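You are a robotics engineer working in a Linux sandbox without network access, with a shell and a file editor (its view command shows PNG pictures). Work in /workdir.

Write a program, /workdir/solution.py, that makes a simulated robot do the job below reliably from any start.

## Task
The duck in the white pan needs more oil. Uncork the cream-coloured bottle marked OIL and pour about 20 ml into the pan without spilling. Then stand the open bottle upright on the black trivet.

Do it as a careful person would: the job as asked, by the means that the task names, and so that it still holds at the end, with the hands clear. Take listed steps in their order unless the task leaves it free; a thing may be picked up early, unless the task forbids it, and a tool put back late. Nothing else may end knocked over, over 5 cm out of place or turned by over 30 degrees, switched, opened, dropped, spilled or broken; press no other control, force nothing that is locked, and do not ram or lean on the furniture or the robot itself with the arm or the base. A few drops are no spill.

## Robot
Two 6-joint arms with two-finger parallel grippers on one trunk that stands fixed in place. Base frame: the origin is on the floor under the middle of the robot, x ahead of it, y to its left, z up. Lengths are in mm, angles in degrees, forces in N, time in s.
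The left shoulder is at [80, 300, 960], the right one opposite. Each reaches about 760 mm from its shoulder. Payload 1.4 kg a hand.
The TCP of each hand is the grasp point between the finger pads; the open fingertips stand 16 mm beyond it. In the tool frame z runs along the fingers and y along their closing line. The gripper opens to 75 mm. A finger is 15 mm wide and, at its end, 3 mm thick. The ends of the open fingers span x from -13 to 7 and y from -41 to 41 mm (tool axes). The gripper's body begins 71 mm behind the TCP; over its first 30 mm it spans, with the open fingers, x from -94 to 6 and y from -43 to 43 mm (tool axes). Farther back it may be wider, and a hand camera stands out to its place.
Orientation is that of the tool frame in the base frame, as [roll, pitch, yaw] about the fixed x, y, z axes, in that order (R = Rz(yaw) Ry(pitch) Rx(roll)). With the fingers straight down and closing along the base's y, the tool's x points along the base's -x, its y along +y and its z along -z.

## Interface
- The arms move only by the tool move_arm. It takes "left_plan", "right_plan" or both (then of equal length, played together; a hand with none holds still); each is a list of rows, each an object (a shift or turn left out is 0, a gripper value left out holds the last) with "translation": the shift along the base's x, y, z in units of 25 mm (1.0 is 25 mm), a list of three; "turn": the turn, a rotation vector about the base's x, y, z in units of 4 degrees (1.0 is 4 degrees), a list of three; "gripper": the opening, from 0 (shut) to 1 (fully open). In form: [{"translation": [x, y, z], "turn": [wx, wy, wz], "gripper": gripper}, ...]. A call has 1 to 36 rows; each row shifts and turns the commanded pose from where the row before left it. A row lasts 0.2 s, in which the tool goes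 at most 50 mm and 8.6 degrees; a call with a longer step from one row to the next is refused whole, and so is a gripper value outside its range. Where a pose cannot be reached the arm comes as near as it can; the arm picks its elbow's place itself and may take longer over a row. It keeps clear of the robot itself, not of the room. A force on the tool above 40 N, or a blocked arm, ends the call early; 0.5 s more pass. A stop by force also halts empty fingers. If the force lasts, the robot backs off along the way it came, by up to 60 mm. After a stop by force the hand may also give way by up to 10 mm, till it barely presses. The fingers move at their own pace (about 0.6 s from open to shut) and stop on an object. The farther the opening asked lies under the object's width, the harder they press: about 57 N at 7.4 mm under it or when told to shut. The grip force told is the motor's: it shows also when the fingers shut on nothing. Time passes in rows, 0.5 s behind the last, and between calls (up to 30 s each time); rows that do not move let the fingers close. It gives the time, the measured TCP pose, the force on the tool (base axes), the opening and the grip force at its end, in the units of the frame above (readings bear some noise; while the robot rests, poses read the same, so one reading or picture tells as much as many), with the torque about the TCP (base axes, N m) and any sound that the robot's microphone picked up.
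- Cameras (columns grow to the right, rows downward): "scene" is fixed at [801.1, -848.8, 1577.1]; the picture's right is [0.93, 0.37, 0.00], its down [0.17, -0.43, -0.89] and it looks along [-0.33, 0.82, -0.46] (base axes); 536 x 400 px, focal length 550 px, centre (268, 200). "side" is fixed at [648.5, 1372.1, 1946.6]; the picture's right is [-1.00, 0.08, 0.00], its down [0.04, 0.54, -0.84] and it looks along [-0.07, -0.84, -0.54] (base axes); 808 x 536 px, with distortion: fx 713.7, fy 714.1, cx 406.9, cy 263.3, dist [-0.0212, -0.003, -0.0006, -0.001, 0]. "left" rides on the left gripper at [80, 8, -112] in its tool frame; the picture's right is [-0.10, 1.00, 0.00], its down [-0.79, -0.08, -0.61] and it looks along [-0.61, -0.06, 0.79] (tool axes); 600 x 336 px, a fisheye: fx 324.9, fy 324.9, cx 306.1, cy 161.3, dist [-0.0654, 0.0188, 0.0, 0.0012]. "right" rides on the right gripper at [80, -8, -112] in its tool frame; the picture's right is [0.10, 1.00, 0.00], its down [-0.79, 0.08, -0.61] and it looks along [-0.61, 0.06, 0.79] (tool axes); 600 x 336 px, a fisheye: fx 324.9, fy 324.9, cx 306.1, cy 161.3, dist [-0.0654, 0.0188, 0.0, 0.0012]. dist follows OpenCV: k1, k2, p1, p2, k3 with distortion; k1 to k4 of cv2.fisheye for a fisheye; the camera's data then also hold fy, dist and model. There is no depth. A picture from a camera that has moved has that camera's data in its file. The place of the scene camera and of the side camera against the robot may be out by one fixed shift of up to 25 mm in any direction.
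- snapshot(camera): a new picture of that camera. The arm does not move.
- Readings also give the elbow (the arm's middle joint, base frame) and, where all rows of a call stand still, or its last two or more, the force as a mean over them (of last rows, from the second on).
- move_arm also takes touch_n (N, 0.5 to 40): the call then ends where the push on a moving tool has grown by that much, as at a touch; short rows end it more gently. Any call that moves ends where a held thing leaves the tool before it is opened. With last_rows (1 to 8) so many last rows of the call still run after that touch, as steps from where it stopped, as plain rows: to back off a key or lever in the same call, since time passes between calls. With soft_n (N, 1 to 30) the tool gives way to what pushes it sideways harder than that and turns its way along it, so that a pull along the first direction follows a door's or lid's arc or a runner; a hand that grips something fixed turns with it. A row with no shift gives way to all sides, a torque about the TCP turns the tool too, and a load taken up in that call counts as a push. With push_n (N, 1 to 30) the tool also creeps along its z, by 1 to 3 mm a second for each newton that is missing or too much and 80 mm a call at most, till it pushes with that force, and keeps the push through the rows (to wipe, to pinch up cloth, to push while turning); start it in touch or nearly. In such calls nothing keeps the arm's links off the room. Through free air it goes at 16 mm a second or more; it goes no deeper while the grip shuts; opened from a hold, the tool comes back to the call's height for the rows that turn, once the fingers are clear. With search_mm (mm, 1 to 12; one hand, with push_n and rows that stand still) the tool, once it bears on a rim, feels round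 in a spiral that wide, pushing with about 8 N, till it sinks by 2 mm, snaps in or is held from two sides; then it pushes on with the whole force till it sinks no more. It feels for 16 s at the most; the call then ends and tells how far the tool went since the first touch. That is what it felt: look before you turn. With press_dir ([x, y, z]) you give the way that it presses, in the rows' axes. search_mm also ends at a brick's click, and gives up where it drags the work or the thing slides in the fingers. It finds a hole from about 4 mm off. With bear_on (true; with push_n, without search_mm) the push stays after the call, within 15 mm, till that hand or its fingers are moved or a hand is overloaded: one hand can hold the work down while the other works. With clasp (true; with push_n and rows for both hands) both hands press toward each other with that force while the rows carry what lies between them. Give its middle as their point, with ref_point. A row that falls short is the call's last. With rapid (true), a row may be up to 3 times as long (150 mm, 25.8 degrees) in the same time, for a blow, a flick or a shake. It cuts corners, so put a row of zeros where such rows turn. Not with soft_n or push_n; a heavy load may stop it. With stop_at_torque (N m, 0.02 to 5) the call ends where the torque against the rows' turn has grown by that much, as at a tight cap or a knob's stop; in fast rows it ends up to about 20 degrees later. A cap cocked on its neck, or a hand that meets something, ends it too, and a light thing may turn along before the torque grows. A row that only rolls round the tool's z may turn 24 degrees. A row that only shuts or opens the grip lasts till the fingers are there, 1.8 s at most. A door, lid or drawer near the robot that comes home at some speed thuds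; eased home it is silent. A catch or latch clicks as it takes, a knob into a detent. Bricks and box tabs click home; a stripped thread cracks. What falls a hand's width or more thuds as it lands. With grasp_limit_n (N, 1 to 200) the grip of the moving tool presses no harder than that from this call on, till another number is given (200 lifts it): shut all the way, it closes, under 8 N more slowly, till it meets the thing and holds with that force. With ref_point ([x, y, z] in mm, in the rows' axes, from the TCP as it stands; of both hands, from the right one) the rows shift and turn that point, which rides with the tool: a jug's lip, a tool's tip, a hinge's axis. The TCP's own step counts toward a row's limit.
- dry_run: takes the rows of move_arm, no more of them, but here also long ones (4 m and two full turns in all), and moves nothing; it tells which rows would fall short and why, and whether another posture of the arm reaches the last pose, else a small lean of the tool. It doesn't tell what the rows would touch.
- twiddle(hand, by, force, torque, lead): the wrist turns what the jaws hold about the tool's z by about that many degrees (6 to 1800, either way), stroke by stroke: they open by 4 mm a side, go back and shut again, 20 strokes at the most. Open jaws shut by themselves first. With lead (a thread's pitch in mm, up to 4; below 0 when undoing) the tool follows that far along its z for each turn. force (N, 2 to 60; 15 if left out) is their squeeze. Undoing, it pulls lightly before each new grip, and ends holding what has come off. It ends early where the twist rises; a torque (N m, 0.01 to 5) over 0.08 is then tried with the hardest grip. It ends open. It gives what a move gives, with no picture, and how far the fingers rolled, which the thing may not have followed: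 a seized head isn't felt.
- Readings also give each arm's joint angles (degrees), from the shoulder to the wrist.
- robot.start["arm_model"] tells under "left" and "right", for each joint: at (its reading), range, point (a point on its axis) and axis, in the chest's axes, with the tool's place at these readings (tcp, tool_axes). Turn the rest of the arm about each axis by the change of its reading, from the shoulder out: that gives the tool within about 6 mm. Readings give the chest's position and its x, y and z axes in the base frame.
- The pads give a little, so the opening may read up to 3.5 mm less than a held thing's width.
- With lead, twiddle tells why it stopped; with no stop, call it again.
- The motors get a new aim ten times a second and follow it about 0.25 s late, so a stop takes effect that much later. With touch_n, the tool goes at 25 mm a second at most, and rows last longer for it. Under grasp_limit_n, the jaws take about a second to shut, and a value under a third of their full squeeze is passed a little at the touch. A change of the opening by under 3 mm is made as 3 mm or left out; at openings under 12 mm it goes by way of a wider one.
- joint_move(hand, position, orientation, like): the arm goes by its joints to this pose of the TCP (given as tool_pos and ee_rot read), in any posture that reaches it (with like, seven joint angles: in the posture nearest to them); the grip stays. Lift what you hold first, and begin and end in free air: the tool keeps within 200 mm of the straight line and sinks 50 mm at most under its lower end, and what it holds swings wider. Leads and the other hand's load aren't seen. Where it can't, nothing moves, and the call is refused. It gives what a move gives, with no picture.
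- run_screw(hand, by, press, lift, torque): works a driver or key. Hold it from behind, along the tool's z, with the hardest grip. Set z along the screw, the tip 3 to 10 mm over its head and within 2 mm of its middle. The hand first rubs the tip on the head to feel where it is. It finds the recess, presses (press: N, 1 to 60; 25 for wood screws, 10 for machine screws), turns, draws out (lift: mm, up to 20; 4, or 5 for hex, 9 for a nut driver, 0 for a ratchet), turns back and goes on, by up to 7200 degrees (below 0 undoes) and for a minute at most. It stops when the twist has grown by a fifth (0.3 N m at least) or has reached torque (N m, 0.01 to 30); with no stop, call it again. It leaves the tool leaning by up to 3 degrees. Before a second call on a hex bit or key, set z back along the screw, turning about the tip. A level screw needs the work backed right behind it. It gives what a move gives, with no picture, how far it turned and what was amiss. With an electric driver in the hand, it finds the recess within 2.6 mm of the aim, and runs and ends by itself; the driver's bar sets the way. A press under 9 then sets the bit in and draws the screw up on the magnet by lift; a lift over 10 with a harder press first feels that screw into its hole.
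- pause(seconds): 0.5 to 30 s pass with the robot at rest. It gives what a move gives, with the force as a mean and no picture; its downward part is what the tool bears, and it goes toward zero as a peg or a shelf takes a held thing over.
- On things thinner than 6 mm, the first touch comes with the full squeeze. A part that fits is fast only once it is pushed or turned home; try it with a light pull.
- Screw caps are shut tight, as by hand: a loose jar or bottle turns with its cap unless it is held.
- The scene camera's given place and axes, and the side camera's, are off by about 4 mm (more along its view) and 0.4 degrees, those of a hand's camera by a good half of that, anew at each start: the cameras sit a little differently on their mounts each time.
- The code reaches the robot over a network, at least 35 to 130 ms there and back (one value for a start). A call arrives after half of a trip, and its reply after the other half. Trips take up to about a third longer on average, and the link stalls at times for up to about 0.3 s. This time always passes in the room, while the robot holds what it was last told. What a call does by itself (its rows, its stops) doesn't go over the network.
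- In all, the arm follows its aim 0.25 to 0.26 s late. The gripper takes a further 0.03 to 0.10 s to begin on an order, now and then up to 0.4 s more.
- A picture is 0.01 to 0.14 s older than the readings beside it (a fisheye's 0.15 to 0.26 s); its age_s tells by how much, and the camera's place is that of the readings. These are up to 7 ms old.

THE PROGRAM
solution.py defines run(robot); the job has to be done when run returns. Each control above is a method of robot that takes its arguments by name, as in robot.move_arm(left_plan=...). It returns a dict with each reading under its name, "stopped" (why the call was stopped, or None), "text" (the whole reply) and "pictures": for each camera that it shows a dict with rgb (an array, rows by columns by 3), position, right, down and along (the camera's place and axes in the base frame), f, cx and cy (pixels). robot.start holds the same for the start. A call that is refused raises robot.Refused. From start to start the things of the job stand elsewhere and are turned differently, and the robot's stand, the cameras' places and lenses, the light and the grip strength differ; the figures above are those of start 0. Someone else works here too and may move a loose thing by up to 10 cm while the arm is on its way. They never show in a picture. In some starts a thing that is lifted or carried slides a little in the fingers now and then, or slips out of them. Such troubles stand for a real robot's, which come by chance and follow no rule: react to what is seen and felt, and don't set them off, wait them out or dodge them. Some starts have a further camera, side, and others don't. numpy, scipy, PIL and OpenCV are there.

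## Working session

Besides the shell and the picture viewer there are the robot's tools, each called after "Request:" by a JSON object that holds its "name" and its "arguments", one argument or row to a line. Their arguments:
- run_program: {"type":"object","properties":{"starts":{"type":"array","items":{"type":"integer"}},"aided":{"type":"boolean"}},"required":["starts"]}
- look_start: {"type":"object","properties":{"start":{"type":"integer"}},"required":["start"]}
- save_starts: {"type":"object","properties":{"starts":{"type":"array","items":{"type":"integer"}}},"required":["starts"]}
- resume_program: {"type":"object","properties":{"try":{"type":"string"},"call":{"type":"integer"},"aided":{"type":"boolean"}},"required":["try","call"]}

Start 0 reads:
t: 0.0
left_tool_pos: [313.1, 301.9, 1032.9]
left_ee_rot: [179.6, 2.1, 179.9]
left_contact_force: [0.0, 0.4, -0.1]
left_wrist_torque: [-0.01, -0.04, 0.02]
left_finger_gap: 75.0
left_grasp_force: 0.0
left_joint angles: [-0.1, 4.6, 0.0, 87.4, 85.9, 90.4, -0.2]
left_elbow: [100.9, 300.1, 1222.9]
right_tool_pos: [235.4, -460.7, 1034.1]
right_ee_rot: [179.8, -0.4, 179.7]
right_contact_force: [-0.9, 0.3, 0.2]
right_wrist_torque: [-0.02, 0.01, 0.0]
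right_finger_gap: 75.0
right_grasp_force: 0.0
right_joint angles: [-36.2, 1.5, 0.0, 90.8, 88.1, 90.1, -35.9]
right_elbow: [82.0, -316.1, 1223.9]
chest position: [-0.1, 0.1, 960.1]
chest axes: [[1.0, 0.0, 0.0], [0.0, 1.0, 0.0], [0.0, 0.0, 1.0]]
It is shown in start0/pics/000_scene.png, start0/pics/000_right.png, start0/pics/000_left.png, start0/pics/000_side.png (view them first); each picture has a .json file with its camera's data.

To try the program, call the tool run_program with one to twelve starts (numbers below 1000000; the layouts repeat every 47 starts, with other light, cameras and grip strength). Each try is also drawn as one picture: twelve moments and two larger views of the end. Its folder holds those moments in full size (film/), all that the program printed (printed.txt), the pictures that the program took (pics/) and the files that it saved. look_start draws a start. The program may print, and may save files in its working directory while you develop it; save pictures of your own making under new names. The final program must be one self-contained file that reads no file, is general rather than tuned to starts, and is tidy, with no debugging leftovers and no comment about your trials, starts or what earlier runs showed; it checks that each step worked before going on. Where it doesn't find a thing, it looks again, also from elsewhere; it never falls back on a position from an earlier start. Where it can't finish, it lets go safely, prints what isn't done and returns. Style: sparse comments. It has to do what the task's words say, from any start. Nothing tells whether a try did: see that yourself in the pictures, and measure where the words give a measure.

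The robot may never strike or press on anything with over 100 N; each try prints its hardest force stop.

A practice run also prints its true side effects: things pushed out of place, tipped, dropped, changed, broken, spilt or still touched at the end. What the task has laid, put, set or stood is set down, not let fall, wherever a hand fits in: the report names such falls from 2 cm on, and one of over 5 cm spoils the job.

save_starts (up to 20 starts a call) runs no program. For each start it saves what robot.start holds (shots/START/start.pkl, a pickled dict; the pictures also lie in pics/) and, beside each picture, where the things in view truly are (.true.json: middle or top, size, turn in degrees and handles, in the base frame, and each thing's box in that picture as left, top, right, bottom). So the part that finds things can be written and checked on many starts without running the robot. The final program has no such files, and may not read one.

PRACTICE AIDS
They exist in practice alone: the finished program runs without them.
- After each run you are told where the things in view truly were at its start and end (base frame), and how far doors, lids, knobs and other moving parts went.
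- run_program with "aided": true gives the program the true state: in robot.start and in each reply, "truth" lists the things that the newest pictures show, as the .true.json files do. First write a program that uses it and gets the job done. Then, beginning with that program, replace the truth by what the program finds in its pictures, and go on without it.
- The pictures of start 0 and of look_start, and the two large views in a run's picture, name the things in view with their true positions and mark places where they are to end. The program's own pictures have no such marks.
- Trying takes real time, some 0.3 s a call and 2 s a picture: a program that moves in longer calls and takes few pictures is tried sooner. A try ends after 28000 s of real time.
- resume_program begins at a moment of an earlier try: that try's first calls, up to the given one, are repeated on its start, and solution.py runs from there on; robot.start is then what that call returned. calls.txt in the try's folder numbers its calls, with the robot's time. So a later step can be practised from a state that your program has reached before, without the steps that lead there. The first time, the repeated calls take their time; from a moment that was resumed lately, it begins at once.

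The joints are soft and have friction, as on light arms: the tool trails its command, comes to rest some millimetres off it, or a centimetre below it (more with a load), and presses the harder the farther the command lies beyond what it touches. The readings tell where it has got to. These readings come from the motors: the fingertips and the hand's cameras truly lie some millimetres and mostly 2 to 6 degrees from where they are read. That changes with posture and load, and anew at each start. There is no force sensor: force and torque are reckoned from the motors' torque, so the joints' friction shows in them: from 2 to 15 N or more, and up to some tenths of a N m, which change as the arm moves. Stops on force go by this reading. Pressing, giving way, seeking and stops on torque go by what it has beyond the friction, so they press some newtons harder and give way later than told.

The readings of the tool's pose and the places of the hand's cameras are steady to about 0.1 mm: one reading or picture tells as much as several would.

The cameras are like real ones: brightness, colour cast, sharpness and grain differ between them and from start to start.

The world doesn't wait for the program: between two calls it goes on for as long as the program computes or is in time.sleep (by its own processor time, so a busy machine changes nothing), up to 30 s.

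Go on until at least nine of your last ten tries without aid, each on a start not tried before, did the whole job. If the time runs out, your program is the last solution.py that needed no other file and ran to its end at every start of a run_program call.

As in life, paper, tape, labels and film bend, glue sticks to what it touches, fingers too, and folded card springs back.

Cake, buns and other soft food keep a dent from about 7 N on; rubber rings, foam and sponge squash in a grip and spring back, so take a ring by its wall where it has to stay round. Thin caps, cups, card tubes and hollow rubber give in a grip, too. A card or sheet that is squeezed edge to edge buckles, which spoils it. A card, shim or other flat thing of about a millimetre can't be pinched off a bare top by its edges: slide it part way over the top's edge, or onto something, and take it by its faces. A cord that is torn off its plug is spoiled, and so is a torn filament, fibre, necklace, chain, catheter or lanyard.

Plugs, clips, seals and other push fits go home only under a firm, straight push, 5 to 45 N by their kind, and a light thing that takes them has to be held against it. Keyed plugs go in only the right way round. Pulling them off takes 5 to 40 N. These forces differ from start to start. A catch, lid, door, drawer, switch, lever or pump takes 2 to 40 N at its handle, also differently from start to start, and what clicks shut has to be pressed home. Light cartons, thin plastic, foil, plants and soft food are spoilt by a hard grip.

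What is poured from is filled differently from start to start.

```bash
cd /workdir; ls -laR . | head -60; cat start0/pics/*.json | head -200; nproc; free -g; python3 -V; pip list 2>/dev/null
```

```text
.:
total 16
drwxr-xr-x  4 agent agent 4096 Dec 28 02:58 .
drwxr-xr-x 22 root  root  4096 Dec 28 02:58 ..
drwxr-xr-x  2 agent agent 4096 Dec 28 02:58 pics
drwxr-xr-x  3 agent agent 4096 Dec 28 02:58 start0

./pics:
total 8
drwxr-xr-x 2 agent agent 4096 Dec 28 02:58 .
drwxr-xr-x 4 agent agent 4096 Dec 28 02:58 ..

./start0:
total 12
drwxr-xr-x 3 agent agent 4096 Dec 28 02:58 .
drwxr-xr-x 4 agent agent 4096 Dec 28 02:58 ..
drwxr-xr-x 2 agent agent 4096 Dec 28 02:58 pics

./start0/pics:
total 1540
drwxr-xr-x 2 agent agent   4096 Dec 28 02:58 .
drwxr-xr-x 3 agent agent   4096 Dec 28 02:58 ..
-rw-r--r-- 1 agent agent    270 Jan  1  1970 000_left.json
-rw-r--r-- 1 agent agent 291086 Jan  1  1970 000_left.png
-rw-r--r-- 1 agent agent    270 Jan  1  1970 000_right.json
-rw-r--r-- 1 agent agent 300955 Jan  1  1970 000_right.png
-rw-r--r-- 1 agent agent    195 Jan  1  1970 000_scene.json
-rw-r--r-- 1 agent agent 308639 Jan  1  1970 000_scene.png
-rw-r--r-- 1 agent agent    276 Jan  1  1970 000_side.json
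-rw-r--r-- 1 agent agent 641149 Jan  1  1970 000_side.png
{"position": [229.8, 308.6, 1141.7], "right": [0.0983, 0.9951, 0.0126], "down": [0.7638, -0.0837, 0.6401], "along": [0.6379, -0.0534, -0.7683], "f": 324.9, "cx": 306.1, "cy": 161.3, "fy": 324.9, "dist": [-0.0654, 0.0188, 0.0, 0.0012], "model": "fisheye", "age_s": 0.209}{"position": [156.2, -467.8, 1147.4], "right": [-0.0916, 0.9958, 0.0053], "down": [0.7918, 0.0696, 0.6068], "along": [0.6039, 0.0598, -0.7949], "f": 324.9, "cx": 306.1, "cy": 161.3, "fy": 324.9, "dist": [-0.0654, 0.0188, 0.0, 0.0012], "model": "fisheye", "age_s": 0.243}{"position": [801.1, -848.8, 1577.1], "right": [0.928, 0.3726, 0.0], "down": [0.1724, -0.4294, -0.8865], "along": [-0.3303, 0.8227, -0.4628], "f": 549.5, "cx": 268.0, "cy": 200.0, "age_s": 0.085}{"position": [648.5, 1372.1, 1946.6], "right": [-0.9969, 0.0786, 0.0], "down": [0.0426, 0.5405, -0.8403], "along": [-0.0661, -0.8377, -0.5422], "f": 713.7, "cx": 406.9, "cy": 263.3, "fy": 714.1, "dist": [-0.0212, -0.003, -0.0006, -0.001, 0], "model": "radial", "age_s": 0.111}2
               total        used        free      shared  buff/cache   available
Mem:               3           0           3           0           0           3
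Swap:              0           0           0
Python 3.13.15
```

View /workdir/start0/pics/000_scene.png

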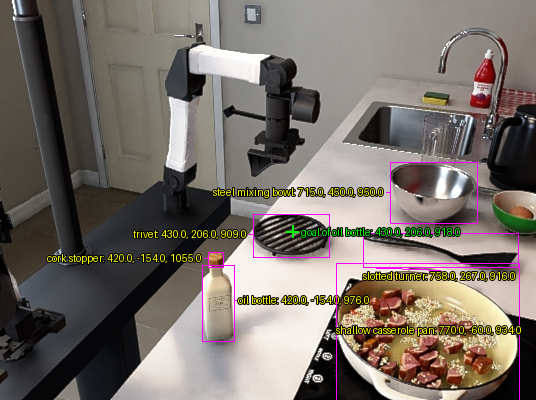

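View /workdir/start0/pics/000_side.png

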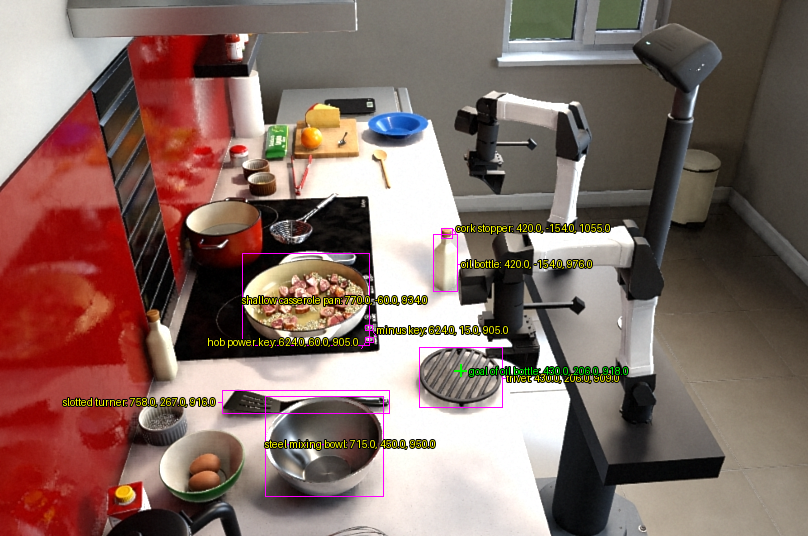

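View /workdir/start0/pics/000_left.png

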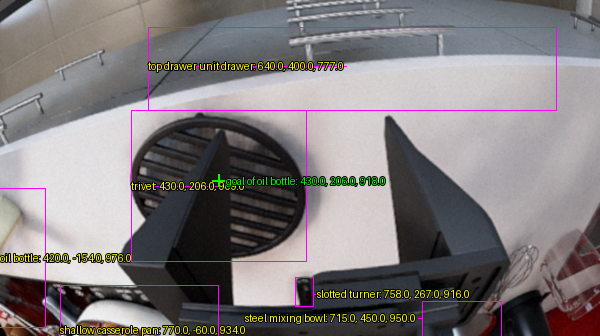

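View /workdir/start0/pics/000_right.png

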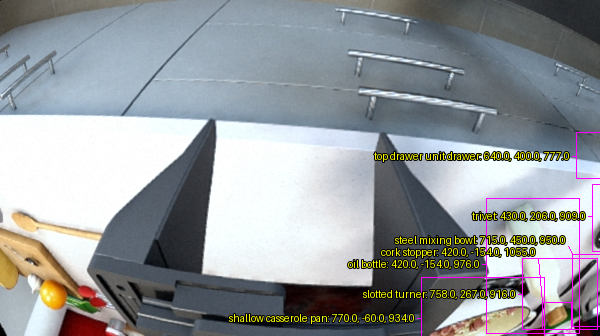

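Request:
{"name": "save_starts", "arguments": {
  "starts": [0,1,2,3,4,5,6,7,8,9,10,11,12,13,14,15,16,17,18,19]
}}

```text
shots/0: start.pkl, pics/000_scene.true.json, pics/000_right.true.json, pics/000_left.true.json, pics/000_side.true.json
shots/1: start.pkl, pics/000_scene.true.json, pics/000_right.true.json, pics/000_left.true.json, pics/000_side.true.json
shots/2: start.pkl, pics/000_scene.true.json, pics/000_right.true.json, pics/000_left.true.json, pics/000_side.true.json
shots/3: start.pkl, pics/000_scene.true.json, pics/000_right.true.json, pics/000_left.true.json, pics/000_side.true.json
shots/4: start.pkl, pics/000_scene.true.json, pics/000_right.true.json, pics/000_left.true.json, pics/000_side.true.json
shots/5: start.pkl, pics/000_scene.true.json, pics/000_right.true.json, pics/000_left.true.json, pics/000_side.true.json
shots/6: start.pkl, pics/000_scene.true.json, pics/000_right.true.json, pics/000_left.true.json, pics/000_side.true.json
shots/7: start.pkl, pics/000_scene.true.json, pics/000_right.true.json, pics/000_left.true.json, pics/000_side.true.json
shots/8: start.pkl, pics/000_scene.true.json, pics/000_right.true.json, pics/000_left.true.json, pics/000_side.true.json
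shots/9: start.pkl, pics/000_scene.true.json, pics/000_right.true.json, pics/000_left.true.json, pics/000_side.true.json
shots/10: start.pkl, pics/000_scene.true.json, pics/000_right.true.json, pics/000_left.true.json, pics/000_side.true.json
shots/11: start.pkl, pics/000_scene.true.json, pics/000_right.true.json, pics/000_left.true.json, pics/000_side.true.json
shots/12: start.pkl, pics/000_scene.true.json, pics/000_right.true.json, pics/000_left.true.json, pics/000_side.true.json
shots/13: start.pkl, pics/000_scene.true.json, pics/000_right.true.json, pics/000_left.true.json, pics/000_side.true.json
shots/14: start.pkl, pics/000_scene.true.json, pics/000_right.true.json, pics/000_left.true.json, pics/000_side.true.json
shots/15: start.pkl, pics/000_scene.true.json, pics/000_right.true.json, pics/000_left.true.json, pics/000_side.true.json
shots/16: start.pkl, pics/000_scene.true.json, pics/000_right.true.json, pics/000_left.true.json, pics/000_side.true.json
shots/17: start.pkl, pics/000_scene.true.json, pics/000_right.true.json, pics/000_left.true.json, pics/000_side.true.json
shots/18: start.pkl, pics/000_scene.true.json, pics/000_right.true.json, pics/000_left.true.json, pics/000_side.true.json
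shots/19: start.pkl, pics/000_scene.true.json, pics/000_right.true.json, pics/000_left.true.json, pics/000_side.true.json
```

```bash
cd /workdir; ls -R shots | head -40; python3 -c "
import numpy, scipy, cv2, PIL; print(numpy.__version__, scipy.__version__, cv2.__version__, PIL.__version__)"; python3 -c "import matplotlib" ; python3 -c "import sklearn"; python3 -c "import torch"; which gcc g++
```

```text
shots:
0
1
10
11
12
13
14
15
16
17
18
19
2
3
4
5
6
7
8
9

shots/0:
pics
start.pkl

shots/0/pics:
000_left.json
000_left.png
000_left.true.json
000_right.json
000_right.png
000_right.true.json
000_scene.json
000_scene.png
000_scene.true.json
000_side.json
000_side.png
000_side.true.json

2.3.5 1.16.1 4.12.0 12.3.0Traceback (most recent call last):
  File "<string>", line 1, in <module>
    import matplotlib
ModuleNotFoundError: No module named 'matplotlib'
Traceback (most recent call last):
  File "<string>", line 1, in <module>
    import sklearn
ModuleNotFoundError: No module named 'sklearn'
Traceback (most recent call last):
  File "<string>", line 1, in <module>
    import torch
ModuleNotFoundError: No module named 'torch'
which: no gcc in (/usr/local/sbin:/usr/local/bin:/usr/sbin:/usr/bin:/sbin:/bin)
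which: no g++ in (/usr/local/sbin:/usr/local/bin:/usr/sbin:/usr/bin:/sbin:/bin)
```

```bash
cd /workdir; python3 -c "
import pickle, json, pprint, numpy as np
s=pickle.load(open('shots/0/start.pkl','rb'))
for k,v in s.items():
    if k=='pictures':
        for c,p in v.items(): print(c,{a:(b if a!='rgb' else b.shape) for a,b in p.items()})
    else: print(k, repr(v))
"; cat shots/0/pics/000_side.true.json; echo; cat shots/0/pics/000_scene.true.json
```

```text
stopped None
text 't: 0.0\nleft_tool_pos: [313.1, 301.9, 1032.9]\nleft_ee_rot: [179.6, 2.1, 179.9]\nleft_contact_force: [0.0, 0.4, -0.1]\nleft_wrist_torque: [-0.01, -0.04, 0.02]\nleft_finger_gap: 75.0\nleft_grasp_force: 0.0\nleft_joint angles: [-0.1, 4.6, 0.0, 87.4, 85.9, 90.4, -0.2]\nleft_elbow: [100.9, 300.1, 1222.9]\nright_tool_pos: [235.4, -460.7, 1034.1]\nright_ee_rot: [179.8, -0.4, 179.7]\nright_contact_force: [-0.9, 0.3, 0.2]\nright_wrist_torque: [-0.02, 0.01, 0.0]\nright_finger_gap: 75.0\nright_grasp_force: 0.0\nright_joint angles: [-36.2, 1.5, 0.0, 90.8, 88.1, 90.1, -35.9]\nright_elbow: [82.0, -316.1, 1223.9]\nchest position: [-0.1, 0.1, 960.1]\nchest axes: [[1.0, 0.0, 0.0], [0.0, 1.0, 0.0], [0.0, 0.0, 1.0]]'
t 0.0
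left_tool_pos [313.1, 301.9, 1032.9]
left_ee_rot [179.6, 2.1, 179.9]
left_contact_force [0.0, 0.4, -0.1]
left_wrist_torque [-0.01, -0.04, 0.02]
left_finger_gap 75.0
left_grasp_force 0.0
left_joint angles [-0.1, 4.6, 0.0, 87.4, 85.9, 90.4, -0.2]
left_elbow [100.9, 300.1, 1222.9]
right_tool_pos [235.4, -460.7, 1034.1]
right_ee_rot [179.8, -0.4, 179.7]
right_contact_force [-0.9, 0.3, 0.2]
right_wrist_torque [-0.02, 0.01, 0.0]
right_finger_gap 75.0
right_grasp_force 0.0
right_joint angles [-36.2, 1.5, 0.0, 90.8, 88.1, 90.1, -35.9]
right_elbow [82.0, -316.1, 1223.9]
chest position [-0.1, 0.1, 960.1]
chest axes [[1.0, 0.0, 0.0], [0.0, 1.0, 0.0], [0.0, 0.0, 1.0]]
scene {'position': array([ 801.1, -848.8, 1577.1]), 'right': array([0.928 , 0.3726, 0.    ]), 'down': array([ 0.1724, -0.4294, -0.8865]), 'along': array([-0.3303,  0.8227, -0.4628]), 'f': 549.5, 'cx': 268.0, 'cy': 200.0, 'age_s': 0.085, 'rgb': (400, 536, 3)}
right {'position': array([ 156.2, -467.8, 1147.4]), 'right': array([-0.0916,  0.9958,  0.0053]), 'down': array([0.7918, 0.0696, 0.6068]), 'along': array([ 0.6039,  0.0598, -0.7949]), 'f': 324.9, 'cx': 306.1, 'cy': 161.3, 'fy': 324.9, 'dist': array([-0.0654,  0.0188,  0.    ,  0.0012]), 'model': 'fisheye', 'age_s': 0.243, 'rgb': (336, 600, 3)}
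left {'position': array([ 229.8,  308.6, 1141.7]), 'right': array([0.0983, 0.9951, 0.0126]), 'down': array([ 0.7638, -0.0837,  0.6401]), 'along': array([ 0.6379, -0.0534, -0.7683]), 'f': 324.9, 'cx': 306.1, 'cy': 161.3, 'fy': 324.9, 'dist': array([-0.0654,  0.0188,  0.    ,  0.0012]), 'model': 'fisheye', 'age_s': 0.209, 'rgb': (336, 600, 3)}
side {'position': array([ 648.5, 1372.1, 1946.6]), 'right': array([-0.9969,  0.0786,  0.    ]), 'down': array([ 0.0426,  0.5405, -0.8403]), 'along': array([-0.0661, -0.8377, -0.5422]), 'f': 713.7, 'cx': 406.9, 'cy': 263.3, 'fy': 714.1, 'dist': array([-0.0212, -0.003 , -0.0006, -0.001 ,  0.    ]), 'model': 'radial', 'age_s': 0.111, 'rgb': (536, 808, 3)}
arm_model {'left': {'at': [-0.11, 4.63, 0.0, 87.37, 85.91, 90.44, -0.16], 'range': [[-148.0, 173.0], [-88.0, 118.0], [0.0, 0.0], [2.0, 175.0], [-88.0, 88.0], [2.0, 178.0], [-118.0, 118.0]], 'point': [[60.0, 300.0, -40.9], [80.0, 300.0, 0.0], [80.0, 300.0, 0.0], [101.3, 300.1, 263.1], [348.3, 300.5, 314.6], [390.4, 300.6, 242.0], [352.3, 300.8, 205.3]], 'axis': [[0.0, 0.0, -1.0], [-0.0018, 1.0, 0.0], [0.0, 0.0, 0.0], [-0.0018, 1.0, 0.0], [-0.0018, 1.0, 0.0], [0.9993, 0.0018, 0.0365], [-0.0365, -0.0078, 0.9993]], 'slides': [False, False, False, False, False, False, False], 'tcp': [313.1, 301.9, 72.8], 'tool_axes': [[-0.9993, 0.0009, -0.0365], [0.0006, 1.0, 0.0078], [0.0365, 0.0078, -0.9993]]}, 'right': {'at': [-36.2, 1.49, 0.0, 90.83, 88.13, 90.09, -35.89], 'range': [[-148.0, 173.0], [-88.0, 118.0], [0.0, 0.0], [2.0, 175.0], [-88.0, 88.0], [2.0, 178.0], [-118.0, 118.0]], 'point': [[60.0, -300.0, -40.9], [76.2, -311.8, 0.0], [76.2, -311.8, 0.0], [81.7, -315.8, 263.9], [281.2, -461.9, 314.0], [312.6, -484.9, 239.7], [280.4, -461.4, 204.7]], 'axis': [[0.0, 0.0, 1.0], [0.5907, 0.8069, 0.0],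 [0.0, 0.0, 0.0], [0.5907, 0.8069, 0.0], [0.5907, 0.8069, 0.0], [-0.8069, 0.5906, 0.0078], [-0.0072, 0.0034, -1.0]], 'slides': [False, False, False, False, False, False, False], 'tcp': [235.5, -460.7, 74.0], 'tool_axes': [[-1.0, 0.0055, 0.0072], [0.0055, 1.0, 0.0033], [-0.0072, 0.0034, -1.0]]}}
{"time_s": 0.0, "things": [{"name": "oil bottle", "centre": [420.0, -154.0, 976.0], "size": [49.0, 43.0, 152.0], "yaw": 37.0, "tilt": 0, "foot_top_z": [900.0, 1052.0], "box": [433, 234, 457, 291]}, {"name": "shallow casserole pan", "centre": [770.0, -60.0, 934.0], "size": [374.0, 305.0, 58.0], "yaw": -90.0, "tilt": 0, "foot_top_z": [905.0, 963.0], "handles": [[778.0, -240.0, 958.0], [761.0, 120.0, 958.0]], "box": [242, 253, 369, 345]}, {"name": "trivet", "top": [430.0, 206.0, 918.0], "size": [122.0, 122.0], "yaw": -119.0}, {"name": "trivet", "centre": [430.0, 206.0, 909.0], "size": [180.0, 180.0, 18.0], "yaw": -119.0, "tilt": 0, "foot_top_z": [900.0, 918.0], "box": [419, 347, 502, 407]}, {"name": "cork stopper", "centre": [420.0, -154.0, 1055.0], "size": [27.0, 27.0, 27.0], "yaw": 37.0, "tilt": 0, "foot_top_z": [1042.0, 1069.0], "box": [441, 228, 452, 238]}, {"name": "hob power key", "centre": [624.0, 60.0, 905.0], "handles": [[624.0, 60.0, 907.0]], "moves": "slides", "axis": [0.0, 0.0, -1.0], "now": -0.0, "shut_open": [0.0, 2.0], "box": [365, 337, 373, 342]}, {"name": "top drawer unit drawer", "centre": [640.0, 400.0, 777.0], "handles": [[322.0, 400.0, 797.0]], "moves": "slides", "axis": [-1.0, 0.0, 0.0], "now": 0.0, "shut_open": [0.0, 635.0]}, {"name": "slotted turner", "centre": [758.0, 267.0, 916.0], "size": [336.0, 62.0, 32.0], "yaw": -2.0, "tilt": 0, "foot_top_z": [900.0, 932.0], "box": [222, 390, 389, 413]}, {"name": "steel mixing bowl", "centre": [715.0, 450.0, 950.0], "size":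 [210.0, 207.0, 100.0], "yaw": -90.0, "tilt": 0, "foot_top_z": [900.0, 1000.0], "box": [265, 396, 383, 496]}, {"name": "minus key", "centre": [624.0, 15.0, 905.0], "handles": [[624.0, 15.0, 907.0]], "moves": "slides", "axis": [0.0, 0.0, -1.0], "now": -0.0, "shut_open": [0.0, 2.0], "box": [365, 325, 372, 330]}]}
{"time_s": 0.0, "things": [{"name": "oil bottle", "centre": [420.0, -154.0, 976.0], "size": [49.0, 43.0, 152.0], "yaw": 37.0, "tilt": 0, "foot_top_z": [900.0, 1052.0], "box": [202, 265, 234, 341]}, {"name": "shallow casserole pan", "centre": [770.0, -60.0, 934.0], "size": [374.0, 305.0, 58.0], "yaw": -90.0, "tilt": 0, "foot_top_z": [905.0, 963.0], "handles": [[778.0, -240.0, 958.0], [761.0, 120.0, 958.0]], "box": [336, 263, 519, 400]}, {"name": "trivet", "top": [430.0, 206.0, 918.0], "size": [122.0, 122.0], "yaw": -119.0}, {"name": "trivet", "centre": [430.0, 206.0, 909.0], "size": [180.0, 180.0, 18.0], "yaw": -119.0, "tilt": 0, "foot_top_z": [900.0, 918.0], "box": [253, 214, 329, 257]}, {"name": "cork stopper", "centre": [420.0, -154.0, 1055.0], "size": [27.0, 27.0, 27.0], "yaw": 37.0, "tilt": 0, "foot_top_z": [1042.0, 1069.0], "box": [208, 252, 223, 267]}, {"name": "hob power key", "centre": [624.0, 60.0, 905.0], "handles": [[624.0, 60.0, 907.0]], "moves": "slides", "axis": [0.0, 0.0, -1.0], "now": -0.0, "shut_open": [0.0, 2.0]}, {"name": "top drawer unit drawer", "centre": [640.0, 400.0, 777.0], "handles": [[322.0, 400.0, 797.0]], "moves": "slides", "axis": [-1.0, 0.0, 0.0], "now": 0.0, "shut_open": [0.0, 635.0]}, {"name": "slotted turner", "centre": [758.0, 267.0, 916.0], "size": [336.0, 62.0, 32.0], "yaw": -2.0, "tilt": 0, "foot_top_z": [900.0, 932.0], "box": [363, 233, 518, 267]}, {"name": "steel mixing bowl", "centre": [715.0, 450.0, 950.0], "size": [210.0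, 207.0, 100.0], "yaw": -90.0, "tilt": 0, "foot_top_z": [900.0, 1000.0], "box": [390, 162, 477, 223]}, {"name": "minus key", "centre": [624.0, 15.0, 905.0], "handles": [[624.0, 15.0, 907.0]], "moves": "slides", "axis": [0.0, 0.0, -1.0], "now": -0.0, "shut_open": [0.0, 2.0]}]}
```

Request:
{"name": "save_starts", "arguments": {
  "starts": [20,21,22,23,24,25,26,27,28,29,30,31,32,33,34,35,36,37,38,39]
}}

```text
shots/20: start.pkl, pics/000_scene.true.json, pics/000_right.true.json, pics/000_left.true.json, pics/000_side.true.json
shots/21: start.pkl, pics/000_scene.true.json, pics/000_right.true.json, pics/000_left.true.json, pics/000_side.true.json
shots/22: start.pkl, pics/000_scene.true.json, pics/000_right.true.json, pics/000_left.true.json, pics/000_side.true.json
shots/23: start.pkl, pics/000_scene.true.json, pics/000_right.true.json, pics/000_left.true.json, pics/000_side.true.json
shots/24: start.pkl, pics/000_scene.true.json, pics/000_right.true.json, pics/000_left.true.json, pics/000_side.true.json
shots/25: start.pkl, pics/000_scene.true.json, pics/000_right.true.json, pics/000_left.true.json, pics/000_side.true.json
shots/26: start.pkl, pics/000_scene.true.json, pics/000_right.true.json, pics/000_left.true.json, pics/000_side.true.json
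shots/27: start.pkl, pics/000_scene.true.json, pics/000_right.true.json, pics/000_left.true.json, pics/000_side.true.json
shots/28: start.pkl, pics/000_scene.true.json, pics/000_right.true.json, pics/000_left.true.json, pics/000_side.true.json
shots/29: start.pkl, pics/000_scene.true.json, pics/000_right.true.json, pics/000_left.true.json, pics/000_side.true.json
shots/30: start.pkl, pics/000_scene.true.json, pics/000_right.true.json, pics/000_left.true.json, pics/000_side.true.json
shots/31: start.pkl, pics/000_scene.true.json, pics/000_right.true.json, pics/000_left.true.json, pics/000_side.true.json
shots/32: start.pkl, pics/000_scene.true.json, pics/000_right.true.json, pics/000_left.true.json, pics/000_side.true.json
shots/33: start.pkl, pics/000_scene.true.json, pics/000_right.true.json, pics/000_left.true.json, pics/000_side.true.json
shots/34: start.pkl, pics/000_scene.true.json, pics/000_right.true.json, pics/000_left.true.json, pics/000_side.true.json
shots/35: start.pkl, pics/000_scene.true.json, pics/000_right.true.json, pics/000_left.true.json, pics/000_side.true.json
shots/36: start.pkl, pics/000_scene.true.json, pics/000_right.true.json, pics/000_left.true.json, pics/000_side.true.json
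shots/37: start.pkl, pics/000_scene.true.json, pics/000_right.true.json, pics/000_left.true.json, pics/000_side.true.json
shots/38: start.pkl, pics/000_scene.true.json, pics/000_right.true.json, pics/000_left.true.json, pics/000_side.true.json
shots/39: start.pkl, pics/000_scene.true.json, pics/000_right.true.json, pics/000_left.true.json, pics/000_side.true.json
```

```bash
cd /workdir; mkdir -p dev; cat > dev/table.py <<'E'
import pickle, json, glob, numpy as np
for i in range(47):
    try: s=pickle.load(open(f'shots/{i}/start.pkl','rb'))
    except: continue
    T={}
    for f in glob.glob(f'shots/{i}/pics/*.true.json'):
        for t in json.load(open(f))['things']:
            if 'centre' in t: T[t['name']]=t
    b=T.get('oil bottle');c=T.get('cork stopper');p=T.get('shallow casserole pan');tr=T.get('trivet')
    print(i,'B',b['centre'],b['size'],b['yaw'],b['foot_top_z'],'C',c['size'],c['foot_top_z'],'P',p['centre'],p['size'],p['yaw'],'T',tr['centre'],tr['size'], 'side' in s['pictures'])
    print('     cam',s['pictures']['scene']['position'],s['pictures']['scene']['f'],s['pictures']['scene']['rgb'].shape,s['left_tool_pos'],s['right_tool_pos'],s['chest position'],[ (k,T[k]['centre'][:2]) for k in T if k not in('oil bottle','cork stopper','shallow casserole pan','trivet','hob power key','minus key','top drawer unit drawer')])
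E
python3 dev/table.py
python3 - <<'E'
import cv2,pickle,numpy as np
for g in range(2):
    ims=[]
    for i in range(g*12,g*12+12):
        s=pickle.load(open(f'/workdir/shots/{i}/start.pkl','rb'))
        im=cv2.resize(s['pictures']['scene']['rgb'][:,:,::-1],(536,400)).copy()
        cv2.putText(im,str(i),(5,25),0,0.8,(0,255,255),2); ims.append(im)
    cv2.imwrite(f'/workdir/dev/scene{g}.png',np.vstack([np.hstack(ims[r*3:r*3+3]) for r in range(4)]))
E
```

```text
0 B [420.0, -154.0, 976.0] [49.0, 43.0, 152.0] 37.0 [900.0, 1052.0] C [27.0, 27.0, 27.0] [1042.0, 1069.0] P [770.0, -60.0, 934.0] [374.0, 305.0, 58.0] -90.0 T [430.0, 206.0, 909.0] [180.0, 180.0, 18.0] True
     cam [ 801.1 -848.8 1577.1] 549.5 (400, 536, 3) [313.1, 301.9, 1032.9] [235.4, -460.7, 1034.1] [-0.1, 0.1, 960.1] [('slotted turner', [758.0, 267.0]), ('steel mixing bowl', [715.0, 450.0])]
1 B [414.0, -125.0, 976.0] [49.0, 43.0, 152.0] -96.0 [900.0, 1052.0] C [27.0, 27.0, 27.0] [1042.0, 1069.0] P [770.0, -110.0, 934.0] [374.0, 305.0, 58.0] -90.0 T [418.0, 130.0, 909.0] [180.0, 180.0, 18.0] True
     cam [ 745.3 1008.1 1741.6] 549.5 (400, 536, 3) [305.2, 300.2, 1033.0] [236.5, -462.8, 1034.4] [-0.1, 0.1, 960.0] [('steel mixing bowl', [715.0, 400.0]), ('slotted turner', [758.0, 217.0])]
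2 B [441.0, -26.0, 976.0] [49.0, 43.0, 152.0] 151.0 [900.0, 1052.0] C [27.0, 27.0, 27.0] [1042.0, 1069.0] P [770.0, -60.0, 934.0] [374.0, 305.0, 58.0] -90.0 T [417.0, 137.0, 909.0] [180.0, 180.0, 18.0] True
     cam [ -61.9  499.1 2070.7] 549.5 (400, 536, 3) [305.6, 302.7, 1033.3] [237.0, -462.5, 1034.4] [-0.2, -0.2, 959.9] [('slotted turner', [758.0, 267.0]), ('steel mixing bowl', [715.0, 450.0])]
3 B [480.0, -133.0, 976.0] [49.0, 43.0, 152.0] 20.0 [900.0, 1052.0] C [27.0, 27.0, 27.0] [1042.0, 1069.0] P [770.0, -60.0, 934.0] [374.0, 305.0, 58.0] -90.0 T [421.0, 147.0, 909.0] [180.0, 180.0, 18.0] True
     cam [ 383.1 1309.1 2031.1] 549.5 (400, 536, 3) [305.8, 301.7, 1031.6] [237.5, -462.7, 1034.1] [0.0, -0.2, 960.0] [('slotted turner', [758.0, 267.0]), ('steel mixing bowl', [715.0, 450.0])]
4 B [451.0, -75.0, 976.0] [49.0, 43.0, 152.0] 77.0 [900.0, 1052.0] C [27.0, 27.0, 27.0] [1042.0, 1069.0] P [770.0, 40.0, 934.0] [374.0, 305.0, 58.0] -90.0 T [476.0, 121.0, 909.0] [180.0, 180.0, 18.0] True
     cam [ 572.  1039.4 1741.8] 549.5 (400, 536, 3) [305.6, 302.5, 1033.2] [238.1, -461.5, 1034.2] [0.0, 0.1, 960.1] [('plus key', [624.0, 75.0]), ('duck piece', [691.0, 106.0]), ('slotted turner', [758.0, 367.0])]
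5 B [514.0, -132.0, 976.0] [49.0, 43.0, 152.0] 63.0 [900.0, 1052.0] C [27.0, 27.0, 27.0] [1042.0, 1069.0] P [770.0, -60.0, 934.0] [374.0, 305.0, 58.0] -90.0 T [460.0, 27.0, 909.0] [180.0, 180.0, 18.0] True
     cam [ 278.7 -643.8 1800.6] 537.5 (400, 536, 3) [302.9, 299.1, 1032.3] [237.8, -461.8, 1034.1] [0.1, 0.0, 959.8] [('slotted turner', [758.0, 267.0]), ('steel mixing bowl', [715.0, 450.0])]
6 B [397.0, -158.0, 976.0] [49.0, 43.0, 152.0] -64.0 [900.0, 1052.0] C [27.0, 27.0, 27.0] [1042.0, 1069.0] P [770.0, -60.0, 934.0] [374.0, 305.0, 58.0] -90.0 T [426.0, 28.0, 909.0] [180.0, 180.0, 18.0] True
     cam [ 791.   991.6 1737.8] 549.5 (400, 536, 3) [305.9, 302.6, 1033.2] [237.0, -463.4, 1034.8] [-0.0, -0.1, 960.0] [('slotted turner', [758.0, 267.0]), ('steel mixing bowl', [715.0, 450.0])]
7 B [422.0, -183.0, 976.0] [49.0, 43.0, 152.0] 53.0 [900.0, 1052.0] C [27.0, 27.0, 27.0] [1042.0, 1069.0] P [820.0, -210.0, 934.0] [374.0, 305.0, 58.0] -90.0 T [482.0, 28.0, 909.0] [180.0, 180.0, 18.0] True
     cam [ 986.6  662.6 1617. ] 494.2 (400, 536, 3) [305.1, 301.7, 886.1] [307.0, -301.2, 884.6] [0.0, -0.1, 959.9] [('middle zone key', [674.0, -295.0]), ('right zone key', [674.0, -350.0]), ('left zone key', [674.0, -240.0]), ('plus key', [674.0, -175.0]), ('duck piece', [735.0, -207.0]), ('top pan drawer unit pan drawer', [689.0, -450.0])]
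8 B [489.0, -33.0, 976.0] [49.0, 43.0, 152.0] -16.0 [900.0, 1052.0] C [27.0, 27.0, 27.0] [1042.0, 1069.0] P [770.0, 40.0, 934.0] [374.0, 305.0, 58.0] -90.0 T [444.0, 206.0, 909.0] [180.0, 180.0, 18.0] True
     cam [ 381.1 -780.3 1697.3] 549.5 (400, 536, 3) [305.7, 299.2, 1033.0] [236.9, -462.4, 1034.7] [0.0, 0.0, 960.1] [('plus key', [624.0, 75.0]), ('duck piece', [691.0, 106.0]), ('slotted turner', [758.0, 367.0]), ('left zone key', [624.0, 10.0])]
9 B [518.0, -304.0, 976.0] [49.0, 43.0, 152.0] 63.0 [900.0, 1052.0] C [27.0, 27.0, 27.0] [1042.0, 1069.0] P [820.0, -210.0, 934.0] [374.0, 305.0, 58.0] -90.0 T [471.0, 93.0, 909.0] [180.0, 180.0, 18.0] True
     cam [ 821.8  680.4 1671.4] 496.8 (400, 536, 3) [306.8, 302.3, 885.0] [306.0, -302.3, 884.6] [0.1, -0.2, 960.2] [('middle zone key', [674.0, -295.0]), ('right zone key', [674.0, -350.0]), ('left zone key', [674.0, -240.0]), ('plus key', [674.0, -175.0]), ('duck piece', [735.0, -207.0]), ('top pan drawer unit pan drawer', [689.0, -450.0])]
10 B [514.0, -119.0, 976.0] [49.0, 43.0, 152.0] 45.0 [900.0, 1052.0] C [27.0, 27.0, 27.0] [1042.0, 1069.0] P [770.0, -60.0, 934.0] [374.0, 305.0, 58.0] -90.0 T [430.0, 80.0, 909.0] [180.0, 180.0, 18.0] True
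     cam [  78.6 -565.8 1728. ] 371.5 (400, 536, 3) [306.0, 297.9, 1032.2] [243.8, -466.1, 1033.7] [-0.1, 0.0, 960.0] [('slotted turner', [758.0, 267.0]), ('steel mixing bowl', [715.0, 450.0])]
11 B [402.0, -116.0, 976.0] [49.0, 43.0, 152.0] -17.0 [900.0, 1052.0] C [27.0, 27.0, 27.0] [1042.0, 1069.0] P [770.0, -160.0, 934.0] [374.0, 305.0, 58.0] -90.0 T [435.0, 53.0, 909.0] [180.0, 180.0, 18.0] True
     cam [ 364.2 -594.9 1855.8] 462.8 (400, 536, 3) [306.3, 299.7, 1033.0] [237.3, -462.5, 1034.3] [-0.1, -0.0, 960.0] [('steel mixing bowl', [715.0, 350.0]), ('right zone key', [624.0, -300.0])]
12 B [441.0, -158.0, 976.0] [49.0, 43.0, 152.0] -95.0 [900.0, 1052.0] C [27.0, 27.0, 27.0] [1042.0, 1069.0] P [770.0, -60.0, 934.0] [374.0, 305.0, 58.0] -90.0 T [456.0, 154.0, 909.0] [180.0, 180.0, 18.0] True
     cam [-237.  -678.4 1918.3] 549.5 (400, 536, 3) [306.7, 302.6, 1032.5] [237.3, -461.9, 1034.1] [0.1, 0.1, 959.8] [('slotted turner', [758.0, 267.0]), ('steel mixing bowl', [715.0, 450.0])]
13 B [420.0, -153.0, 976.0] [49.0, 43.0, 152.0] 134.0 [900.0, 1052.0] C [27.0, 27.0, 27.0] [1042.0, 1069.0] P [770.0, -160.0, 934.0] [374.0, 305.0, 58.0] -90.0 T [429.0, 84.0, 909.0] [180.0, 180.0, 18.0] True
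     cam [ 805.3  658.5 1610.6] 489.1 (400, 536, 3) [305.8, 302.2, 1033.5] [237.3, -463.9, 1035.0] [-0.1, 0.0, 959.8] [('steel mixing bowl', [715.0, 350.0]), ('right zone key', [624.0, -300.0])]
14 B [543.0, -238.0, 976.0] [49.0, 43.0, 152.0] -144.0 [900.0, 1052.0] C [27.0, 27.0, 27.0] [1042.0, 1069.0] P [770.0, -160.0, 934.0] [374.0, 305.0, 58.0] -90.0 T [429.0, 104.0, 909.0] [180.0, 180.0, 18.0] True
     cam [ 127.4 -417.  1862.3] 471.4 (400, 536, 3) [305.6, 297.0, 1033.0] [237.0, -462.9, 1034.6] [-0.1, 0.0, 960.0] [('steel mixing bowl', [715.0, 350.0]), ('right zone key', [624.0, -300.0])]
15 B [439.0, -269.0, 976.0] [49.0, 43.0, 152.0] 136.0 [900.0, 1052.0] C [27.0, 27.0, 27.0] [1042.0, 1069.0] P [820.0, -210.0, 934.0] [374.0, 305.0, 58.0] -90.0 T [453.0, -52.0, 909.0] [180.0, 180.0, 18.0] True
     cam [ 955.9  900.3 1927.6] 549.5 (400, 536, 3) [307.0, 301.6, 885.3] [294.2, -378.6, 884.8] [-0.0, -0.1, 960.0] [('right zone key', [674.0, -350.0]), ('middle zone key', [674.0, -295.0]), ('left zone key', [674.0, -240.0]), ('top pan drawer unit pan drawer', [689.0, -450.0]), ('plus key', [674.0, -175.0]), ('duck piece', [730.0, -290.0])]
16 B [502.0, -92.0, 976.0] [49.0, 43.0, 152.0] 103.0 [900.0, 1052.0] C [27.0, 27.0, 27.0] [1042.0, 1069.0] P [770.0, -60.0, 934.0] [374.0, 305.0, 58.0] -90.0 T [438.0, 88.0, 909.0] [180.0, 180.0, 18.0] True
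     cam [  796.9 -1485.3  1992.5] 549.5 (400, 536, 3) [306.3, 299.7, 1032.6] [236.8, -463.3, 1034.3] [-0.1, 0.2, 960.1] [('slotted turner', [758.0, 267.0]), ('steel mixing bowl', [715.0, 450.0])]
17 B [417.0, -194.0, 976.0] [49.0, 43.0, 152.0] -1.0 [900.0, 1052.0] C [27.0, 27.0, 27.0] [1042.0, 1069.0] P [770.0, -160.0, 934.0] [374.0, 305.0, 58.0] -90.0 T [423.0, 123.0, 909.0] [180.0, 180.0, 18.0] True
     cam [ -28.7 -723.  2054.7] 549.5 (400, 536, 3) [305.5, 300.2, 1033.0] [236.9, -462.2, 1034.2] [-0.0, -0.0, 960.1] [('steel mixing bowl', [715.0, 350.0]), ('right zone key', [624.0, -300.0])]
18 B [389.0, -152.0, 976.0] [49.0, 43.0, 152.0] -60.0 [900.0, 1052.0] C [27.0, 27.0, 27.0] [1042.0, 1069.0] P [770.0, -60.0, 934.0] [374.0, 305.0, 58.0] -90.0 T [436.0, 58.0, 909.0] [180.0, 180.0, 18.0] True
     cam [ 872.7  378.3 1826.4] 513.8 (400, 536, 3) [305.7, 299.6, 1033.2] [238.3, -461.1, 1034.1] [0.0, 0.1, 960.0] [('slotted turner', [758.0, 267.0]), ('steel mixing bowl', [715.0, 450.0])]
19 B [534.0, -78.0, 976.0] [49.0, 43.0, 152.0] 120.0 [900.0, 1052.0] C [27.0, 27.0, 27.0] [1042.0, 1069.0] P [770.0, -10.0, 934.0] [374.0, 305.0, 58.0] -90.0 T [422.0, 168.0, 909.0] [180.0, 180.0, 18.0] True
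     cam [  19.9 -665.2 1596.5] 386.8 (400, 536, 3) [306.1, 301.5, 1033.2] [236.4, -463.1, 1034.6] [-0.1, 0.1, 960.1] [('slotted turner', [758.0, 317.0])]
20 B [399.0, -190.0, 976.0] [49.0, 43.0, 152.0] -111.0 [900.0, 1052.0] C [27.0, 27.0, 27.0] [1042.0, 1069.0] P [770.0, -160.0, 934.0] [374.0, 305.0, 58.0] -90.0 T [448.0, 140.0, 909.0] [180.0, 180.0, 18.0] True
     cam [ -31.6 -645.6 2100.9] 549.5 (400, 536, 3) [303.5, 302.0, 1032.0] [235.8, -463.0, 1034.2] [-0.1, -0.2, 959.8] [('steel mixing bowl', [715.0, 350.0]), ('right zone key', [624.0, -300.0])]
21 B [454.0, -85.0, 976.0] [49.0, 43.0, 152.0] 40.0 [900.0, 1052.0] C [27.0, 27.0, 27.0] [1042.0, 1069.0] P [770.0, -110.0, 934.0] [374.0, 305.0, 58.0] -90.0 T [462.0, 125.0, 909.0] [180.0, 180.0, 18.0] True
     cam [ 426.1 -691.2 1805.9] 512.5 (400, 536, 3) [306.6, 300.5, 1032.9] [238.1, -461.0, 1033.9] [0.1, -0.1, 959.9] [('steel mixing bowl', [715.0, 400.0]), ('slotted turner', [758.0, 217.0])]
22 B [476.0, -212.0, 976.0] [49.0, 43.0, 152.0] -6.0 [900.0, 1052.0] C [27.0, 27.0, 27.0] [1042.0, 1069.0] P [770.0, -110.0, 934.0] [374.0, 305.0, 58.0] -90.0 T [463.0, 90.0, 909.0] [180.0, 180.0, 18.0] True
     cam [ 544.3  635.5 1715.1] 549.5 (400, 536, 3) [303.4, 297.7, 1033.7] [236.3, -463.4, 1034.9] [-0.1, -0.0, 960.1] [('steel mixing bowl', [715.0, 400.0]), ('slotted turner', [758.0, 217.0])]
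23 B [395.0, -173.0, 976.0] [49.0, 43.0, 152.0] -65.0 [900.0, 1052.0] C [27.0, 27.0, 27.0] [1042.0, 1069.0] P [770.0, -110.0, 934.0] [374.0, 305.0, 58.0] -90.0 T [422.0, 42.0, 909.0] [180.0, 180.0, 18.0] True
     cam [  12.8 -449.9 1770.9] 371.5 (400, 536, 3) [305.6, 302.0, 1033.1] [237.0, -463.0, 1034.4] [0.1, -0.1, 960.0] [('steel mixing bowl', [715.0, 400.0]), ('slotted turner', [758.0, 217.0])]
24 B [545.0, -41.0, 976.0] [49.0, 43.0, 152.0] -32.0 [900.0, 1052.0] C [27.0, 27.0, 27.0] [1042.0, 1069.0] P [770.0, -160.0, 934.0] [374.0, 305.0, 58.0] -90.0 T [470.0, 125.0, 909.0] [180.0, 180.0, 18.0] True
     cam [ 673.9  721.5 1591.1] 539.2 (400, 536, 3) [311.8, 302.0, 1032.7] [237.0, -462.1, 1033.8] [-0.2, -0.1, 960.0] [('steel mixing bowl', [715.0, 350.0]), ('right zone key', [624.0, -300.0]), ('slotted turner', [758.0, 167.0])]
25 B [422.0, -93.0, 976.0] [49.0, 43.0, 152.0] 178.0 [900.0, 1052.0] C [27.0, 27.0, 27.0] [1042.0, 1069.0] P [770.0, -10.0, 934.0] [374.0, 305.0, 58.0] -90.0 T [409.0, 249.0, 909.0] [180.0, 180.0, 18.0] True
     cam [ 404.8 -581.2 1868.5] 510.4 (400, 536, 3) [306.4, 301.0, 1033.7] [238.3, -461.7, 1034.4] [0.1, 0.0, 960.2] [('slotted turner', [758.0, 317.0]), ('plus key', [624.0, 25.0])]
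26 B [416.0, -114.0, 976.0] [49.0, 43.0, 152.0] -34.0 [900.0, 1052.0] C [27.0, 27.0, 27.0] [1042.0, 1069.0] P [770.0, -60.0, 934.0] [374.0, 305.0, 58.0] -90.0 T [461.0, 170.0, 909.0] [180.0, 180.0, 18.0] True
     cam [ 107.7 -713.7 2121.5] 544.7 (400, 536, 3) [305.9, 299.2, 1031.9] [237.1, -463.8, 1034.7] [-0.0, -0.0, 960.0] [('slotted turner', [758.0, 267.0]), ('steel mixing bowl', [715.0, 450.0])]
27 B [528.0, -40.0, 976.0] [49.0, 43.0, 152.0] 3.0 [900.0, 1052.0] C [27.0, 27.0, 27.0] [1042.0, 1069.0] P [770.0, -60.0, 934.0] [374.0, 305.0, 58.0] -90.0 T [457.0, 184.0, 909.0] [180.0, 180.0, 18.0] True
     cam [ 430.8 -845.9 1639.4] 549.5 (400, 536, 3) [306.6, 302.7, 1033.1] [236.9, -462.7, 1034.2] [-0.1, 0.1, 959.9] [('slotted turner', [758.0, 267.0]), ('steel mixing bowl', [715.0, 450.0])]
28 B [455.0, 108.0, 976.0] [49.0, 43.0, 152.0] 43.0 [900.0, 1052.0] C [27.0, 27.0, 27.0] [1042.0, 1069.0] P [770.0, -10.0, 934.0] [374.0, 305.0, 58.0] -90.0 T [438.0, 283.0, 909.0] [180.0, 180.0, 18.0] True
     cam [ 183.5 -683.6 1723.8] 380.0 (400, 536, 3) [303.1, 297.5, 1032.3] [237.0, -462.4, 1034.4] [0.0, 0.0, 960.1] [('slotted turner', [758.0, 317.0]), ('plus key', [624.0, 25.0])]
29 B [566.0, -47.0, 976.0] [49.0, 43.0, 152.0] -76.0 [900.0, 1052.0] C [27.0, 27.0, 27.0] [1042.0, 1069.0] P [770.0, -10.0, 934.0] [374.0, 305.0, 58.0] -90.0 T [419.0, 148.0, 909.0] [180.0, 180.0, 18.0] True
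     cam [  755.2 -1163.5  1747.4] 549.5 (400, 536, 3) [305.4, 301.3, 1032.4] [237.6, -461.3, 1034.0] [0.0, 0.2, 959.8] [('slotted turner', [758.0, 317.0]), ('plus key', [624.0, 25.0])]
30 B [386.0, -197.0, 976.0] [49.0, 43.0, 152.0] 5.0 [900.0, 1052.0] C [27.0, 27.0, 27.0] [1042.0, 1069.0] P [770.0, -160.0, 934.0] [374.0, 305.0, 58.0] -90.0 T [421.0, 18.0, 909.0] [180.0, 180.0, 18.0] True
     cam [ 198.1  567.6 1671.3] 410.8 (400, 536, 3) [306.2, 300.5, 1032.3] [236.5, -461.3, 1033.5] [0.0, 0.1, 960.0] [('steel mixing bowl', [715.0, 350.0]), ('right zone key', [624.0, -300.0])]
31 B [501.0, -173.0, 976.0] [49.0, 43.0, 152.0] 82.0 [900.0, 1052.0] C [27.0, 27.0, 27.0] [1042.0, 1069.0] P [820.0, -210.0, 934.0] [374.0, 305.0, 58.0] -90.0 T [472.0, -9.0, 909.0] [180.0, 180.0, 18.0] True
     cam [ 631.2 1063.3 1772.3] 549.5 (400, 536, 3) [307.1, 298.1, 885.2] [306.8, -302.2, 884.7] [0.1, -0.0, 960.0] [('middle zone key', [674.0, -295.0]), ('right zone key', [674.0, -350.0]), ('left zone key', [674.0, -240.0]), ('plus key', [674.0, -175.0]), ('duck piece', [735.0, -207.0]), ('top pan drawer unit pan drawer', [689.0, -450.0])]
32 B [437.0, -170.0, 976.0] [49.0, 43.0, 152.0] -99.0 [900.0, 1052.0] C [27.0, 27.0, 27.0] [1042.0, 1069.0] P [770.0, -160.0, 934.0] [374.0, 305.0, 58.0] -90.0 T [459.0, 35.0, 909.0] [180.0, 180.0, 18.0] True
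     cam [ 865.9 1289.2 2018. ] 549.5 (400, 536, 3) [306.1, 300.4, 1030.2] [247.8, -468.9, 1032.7] [-0.0, 0.0, 960.1] [('right zone key', [624.0, -300.0]), ('steel mixing bowl', [715.0, 350.0]), ('middle zone key', [624.0, -245.0])]
33 B [429.0, -200.0, 976.0] [49.0, 43.0, 152.0] 85.0 [900.0, 1052.0] C [27.0, 27.0, 27.0] [1042.0, 1069.0] P [820.0, -210.0, 934.0] [374.0, 305.0, 58.0] -90.0 T [490.0, -19.0, 909.0] [180.0, 180.0, 18.0] True
     cam [ 406.9 -649.8 1834.3] 445.8 (400, 536, 3) [305.1, 299.3, 883.7] [305.3, -302.5, 884.1] [0.0, -0.1, 960.1] [('middle zone key', [674.0, -295.0]), ('right zone key', [674.0, -350.0]), ('left zone key', [674.0, -240.0]), ('plus key', [674.0, -175.0]), ('duck piece', [735.0, -207.0]), ('top pan drawer unit pan drawer', [689.0, -450.0])]
34 B [393.0, -119.0, 976.0] [49.0, 43.0, 152.0] 109.0 [900.0, 1052.0] C [27.0, 27.0, 27.0] [1042.0, 1069.0] P [770.0, -60.0, 934.0] [374.0, 305.0, 58.0] -90.0 T [419.0, 214.0, 909.0] [180.0, 180.0, 18.0] True
     cam [ -48.6 -896.7 1880.9] 549.5 (400, 536, 3) [302.7, 300.0, 1032.4] [238.0, -461.1, 1034.3] [-0.1, 0.1, 960.1] [('slotted turner', [758.0, 267.0]), ('steel mixing bowl', [715.0, 450.0])]
35 B [408.0, -40.0, 976.0] [49.0, 43.0, 152.0] -123.0 [900.0, 1052.0] C [27.0, 27.0, 27.0] [1042.0, 1069.0] P [770.0, -60.0, 934.0] [374.0, 305.0, 58.0] -90.0 T [445.0, 139.0, 909.0] [180.0, 180.0, 18.0] True
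     cam [ 174.4  323.  1847.4] 460.2 (400, 536, 3) [306.0, 300.3, 1033.6] [241.0, -463.7, 1034.6] [-0.1, 0.0, 960.0] [('slotted turner', [758.0, 267.0]), ('steel mixing bowl', [715.0, 450.0])]
36 B [426.0, -131.0, 976.0] [49.0, 43.0, 152.0] 23.0 [900.0, 1052.0] C [27.0, 27.0, 27.0] [1042.0, 1069.0] P [770.0, -60.0, 934.0] [374.0, 305.0, 58.0] -90.0 T [450.0, 193.0, 909.0] [180.0, 180.0, 18.0] True
     cam [  807.  -1117.4  1798.4] 549.5 (400, 536, 3) [305.5, 300.0, 1033.1] [237.4, -463.9, 1035.0] [-0.1, 0.1, 959.9] [('slotted turner', [758.0, 267.0]), ('steel mixing bowl', [715.0, 450.0])]
37 B [486.0, -66.0, 976.0] [49.0, 43.0, 152.0] 179.0 [900.0, 1052.0] C [27.0, 27.0, 27.0] [1042.0, 1069.0] P [770.0, -60.0, 934.0] [374.0, 305.0, 58.0] -90.0 T [422.0, 216.0, 909.0] [180.0, 180.0, 18.0] True
     cam [ 757.  -832.2 1596.9] 549.5 (400, 536, 3) [305.4, 300.4, 1033.2] [239.0, -462.4, 1034.5] [-0.0, 0.1, 959.9] [('slotted turner', [758.0, 267.0]), ('steel mixing bowl', [715.0, 450.0])]Traceback (most recent call last):
  File "/workdir/dev/table.py", line 10, in <module>
    print(i,'B',b['centre'],b['size'],b['yaw'],b['foot_top_z'],'C',c['size'],c['foot_top_z'],'P',p['centre'],p['size'],p['yaw'],'T',tr['centre'],tr['size'], 'side' in s['pictures'])
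                                                                   ~^^^^^^^^
TypeError: 'NoneType' object is not subscriptable
```

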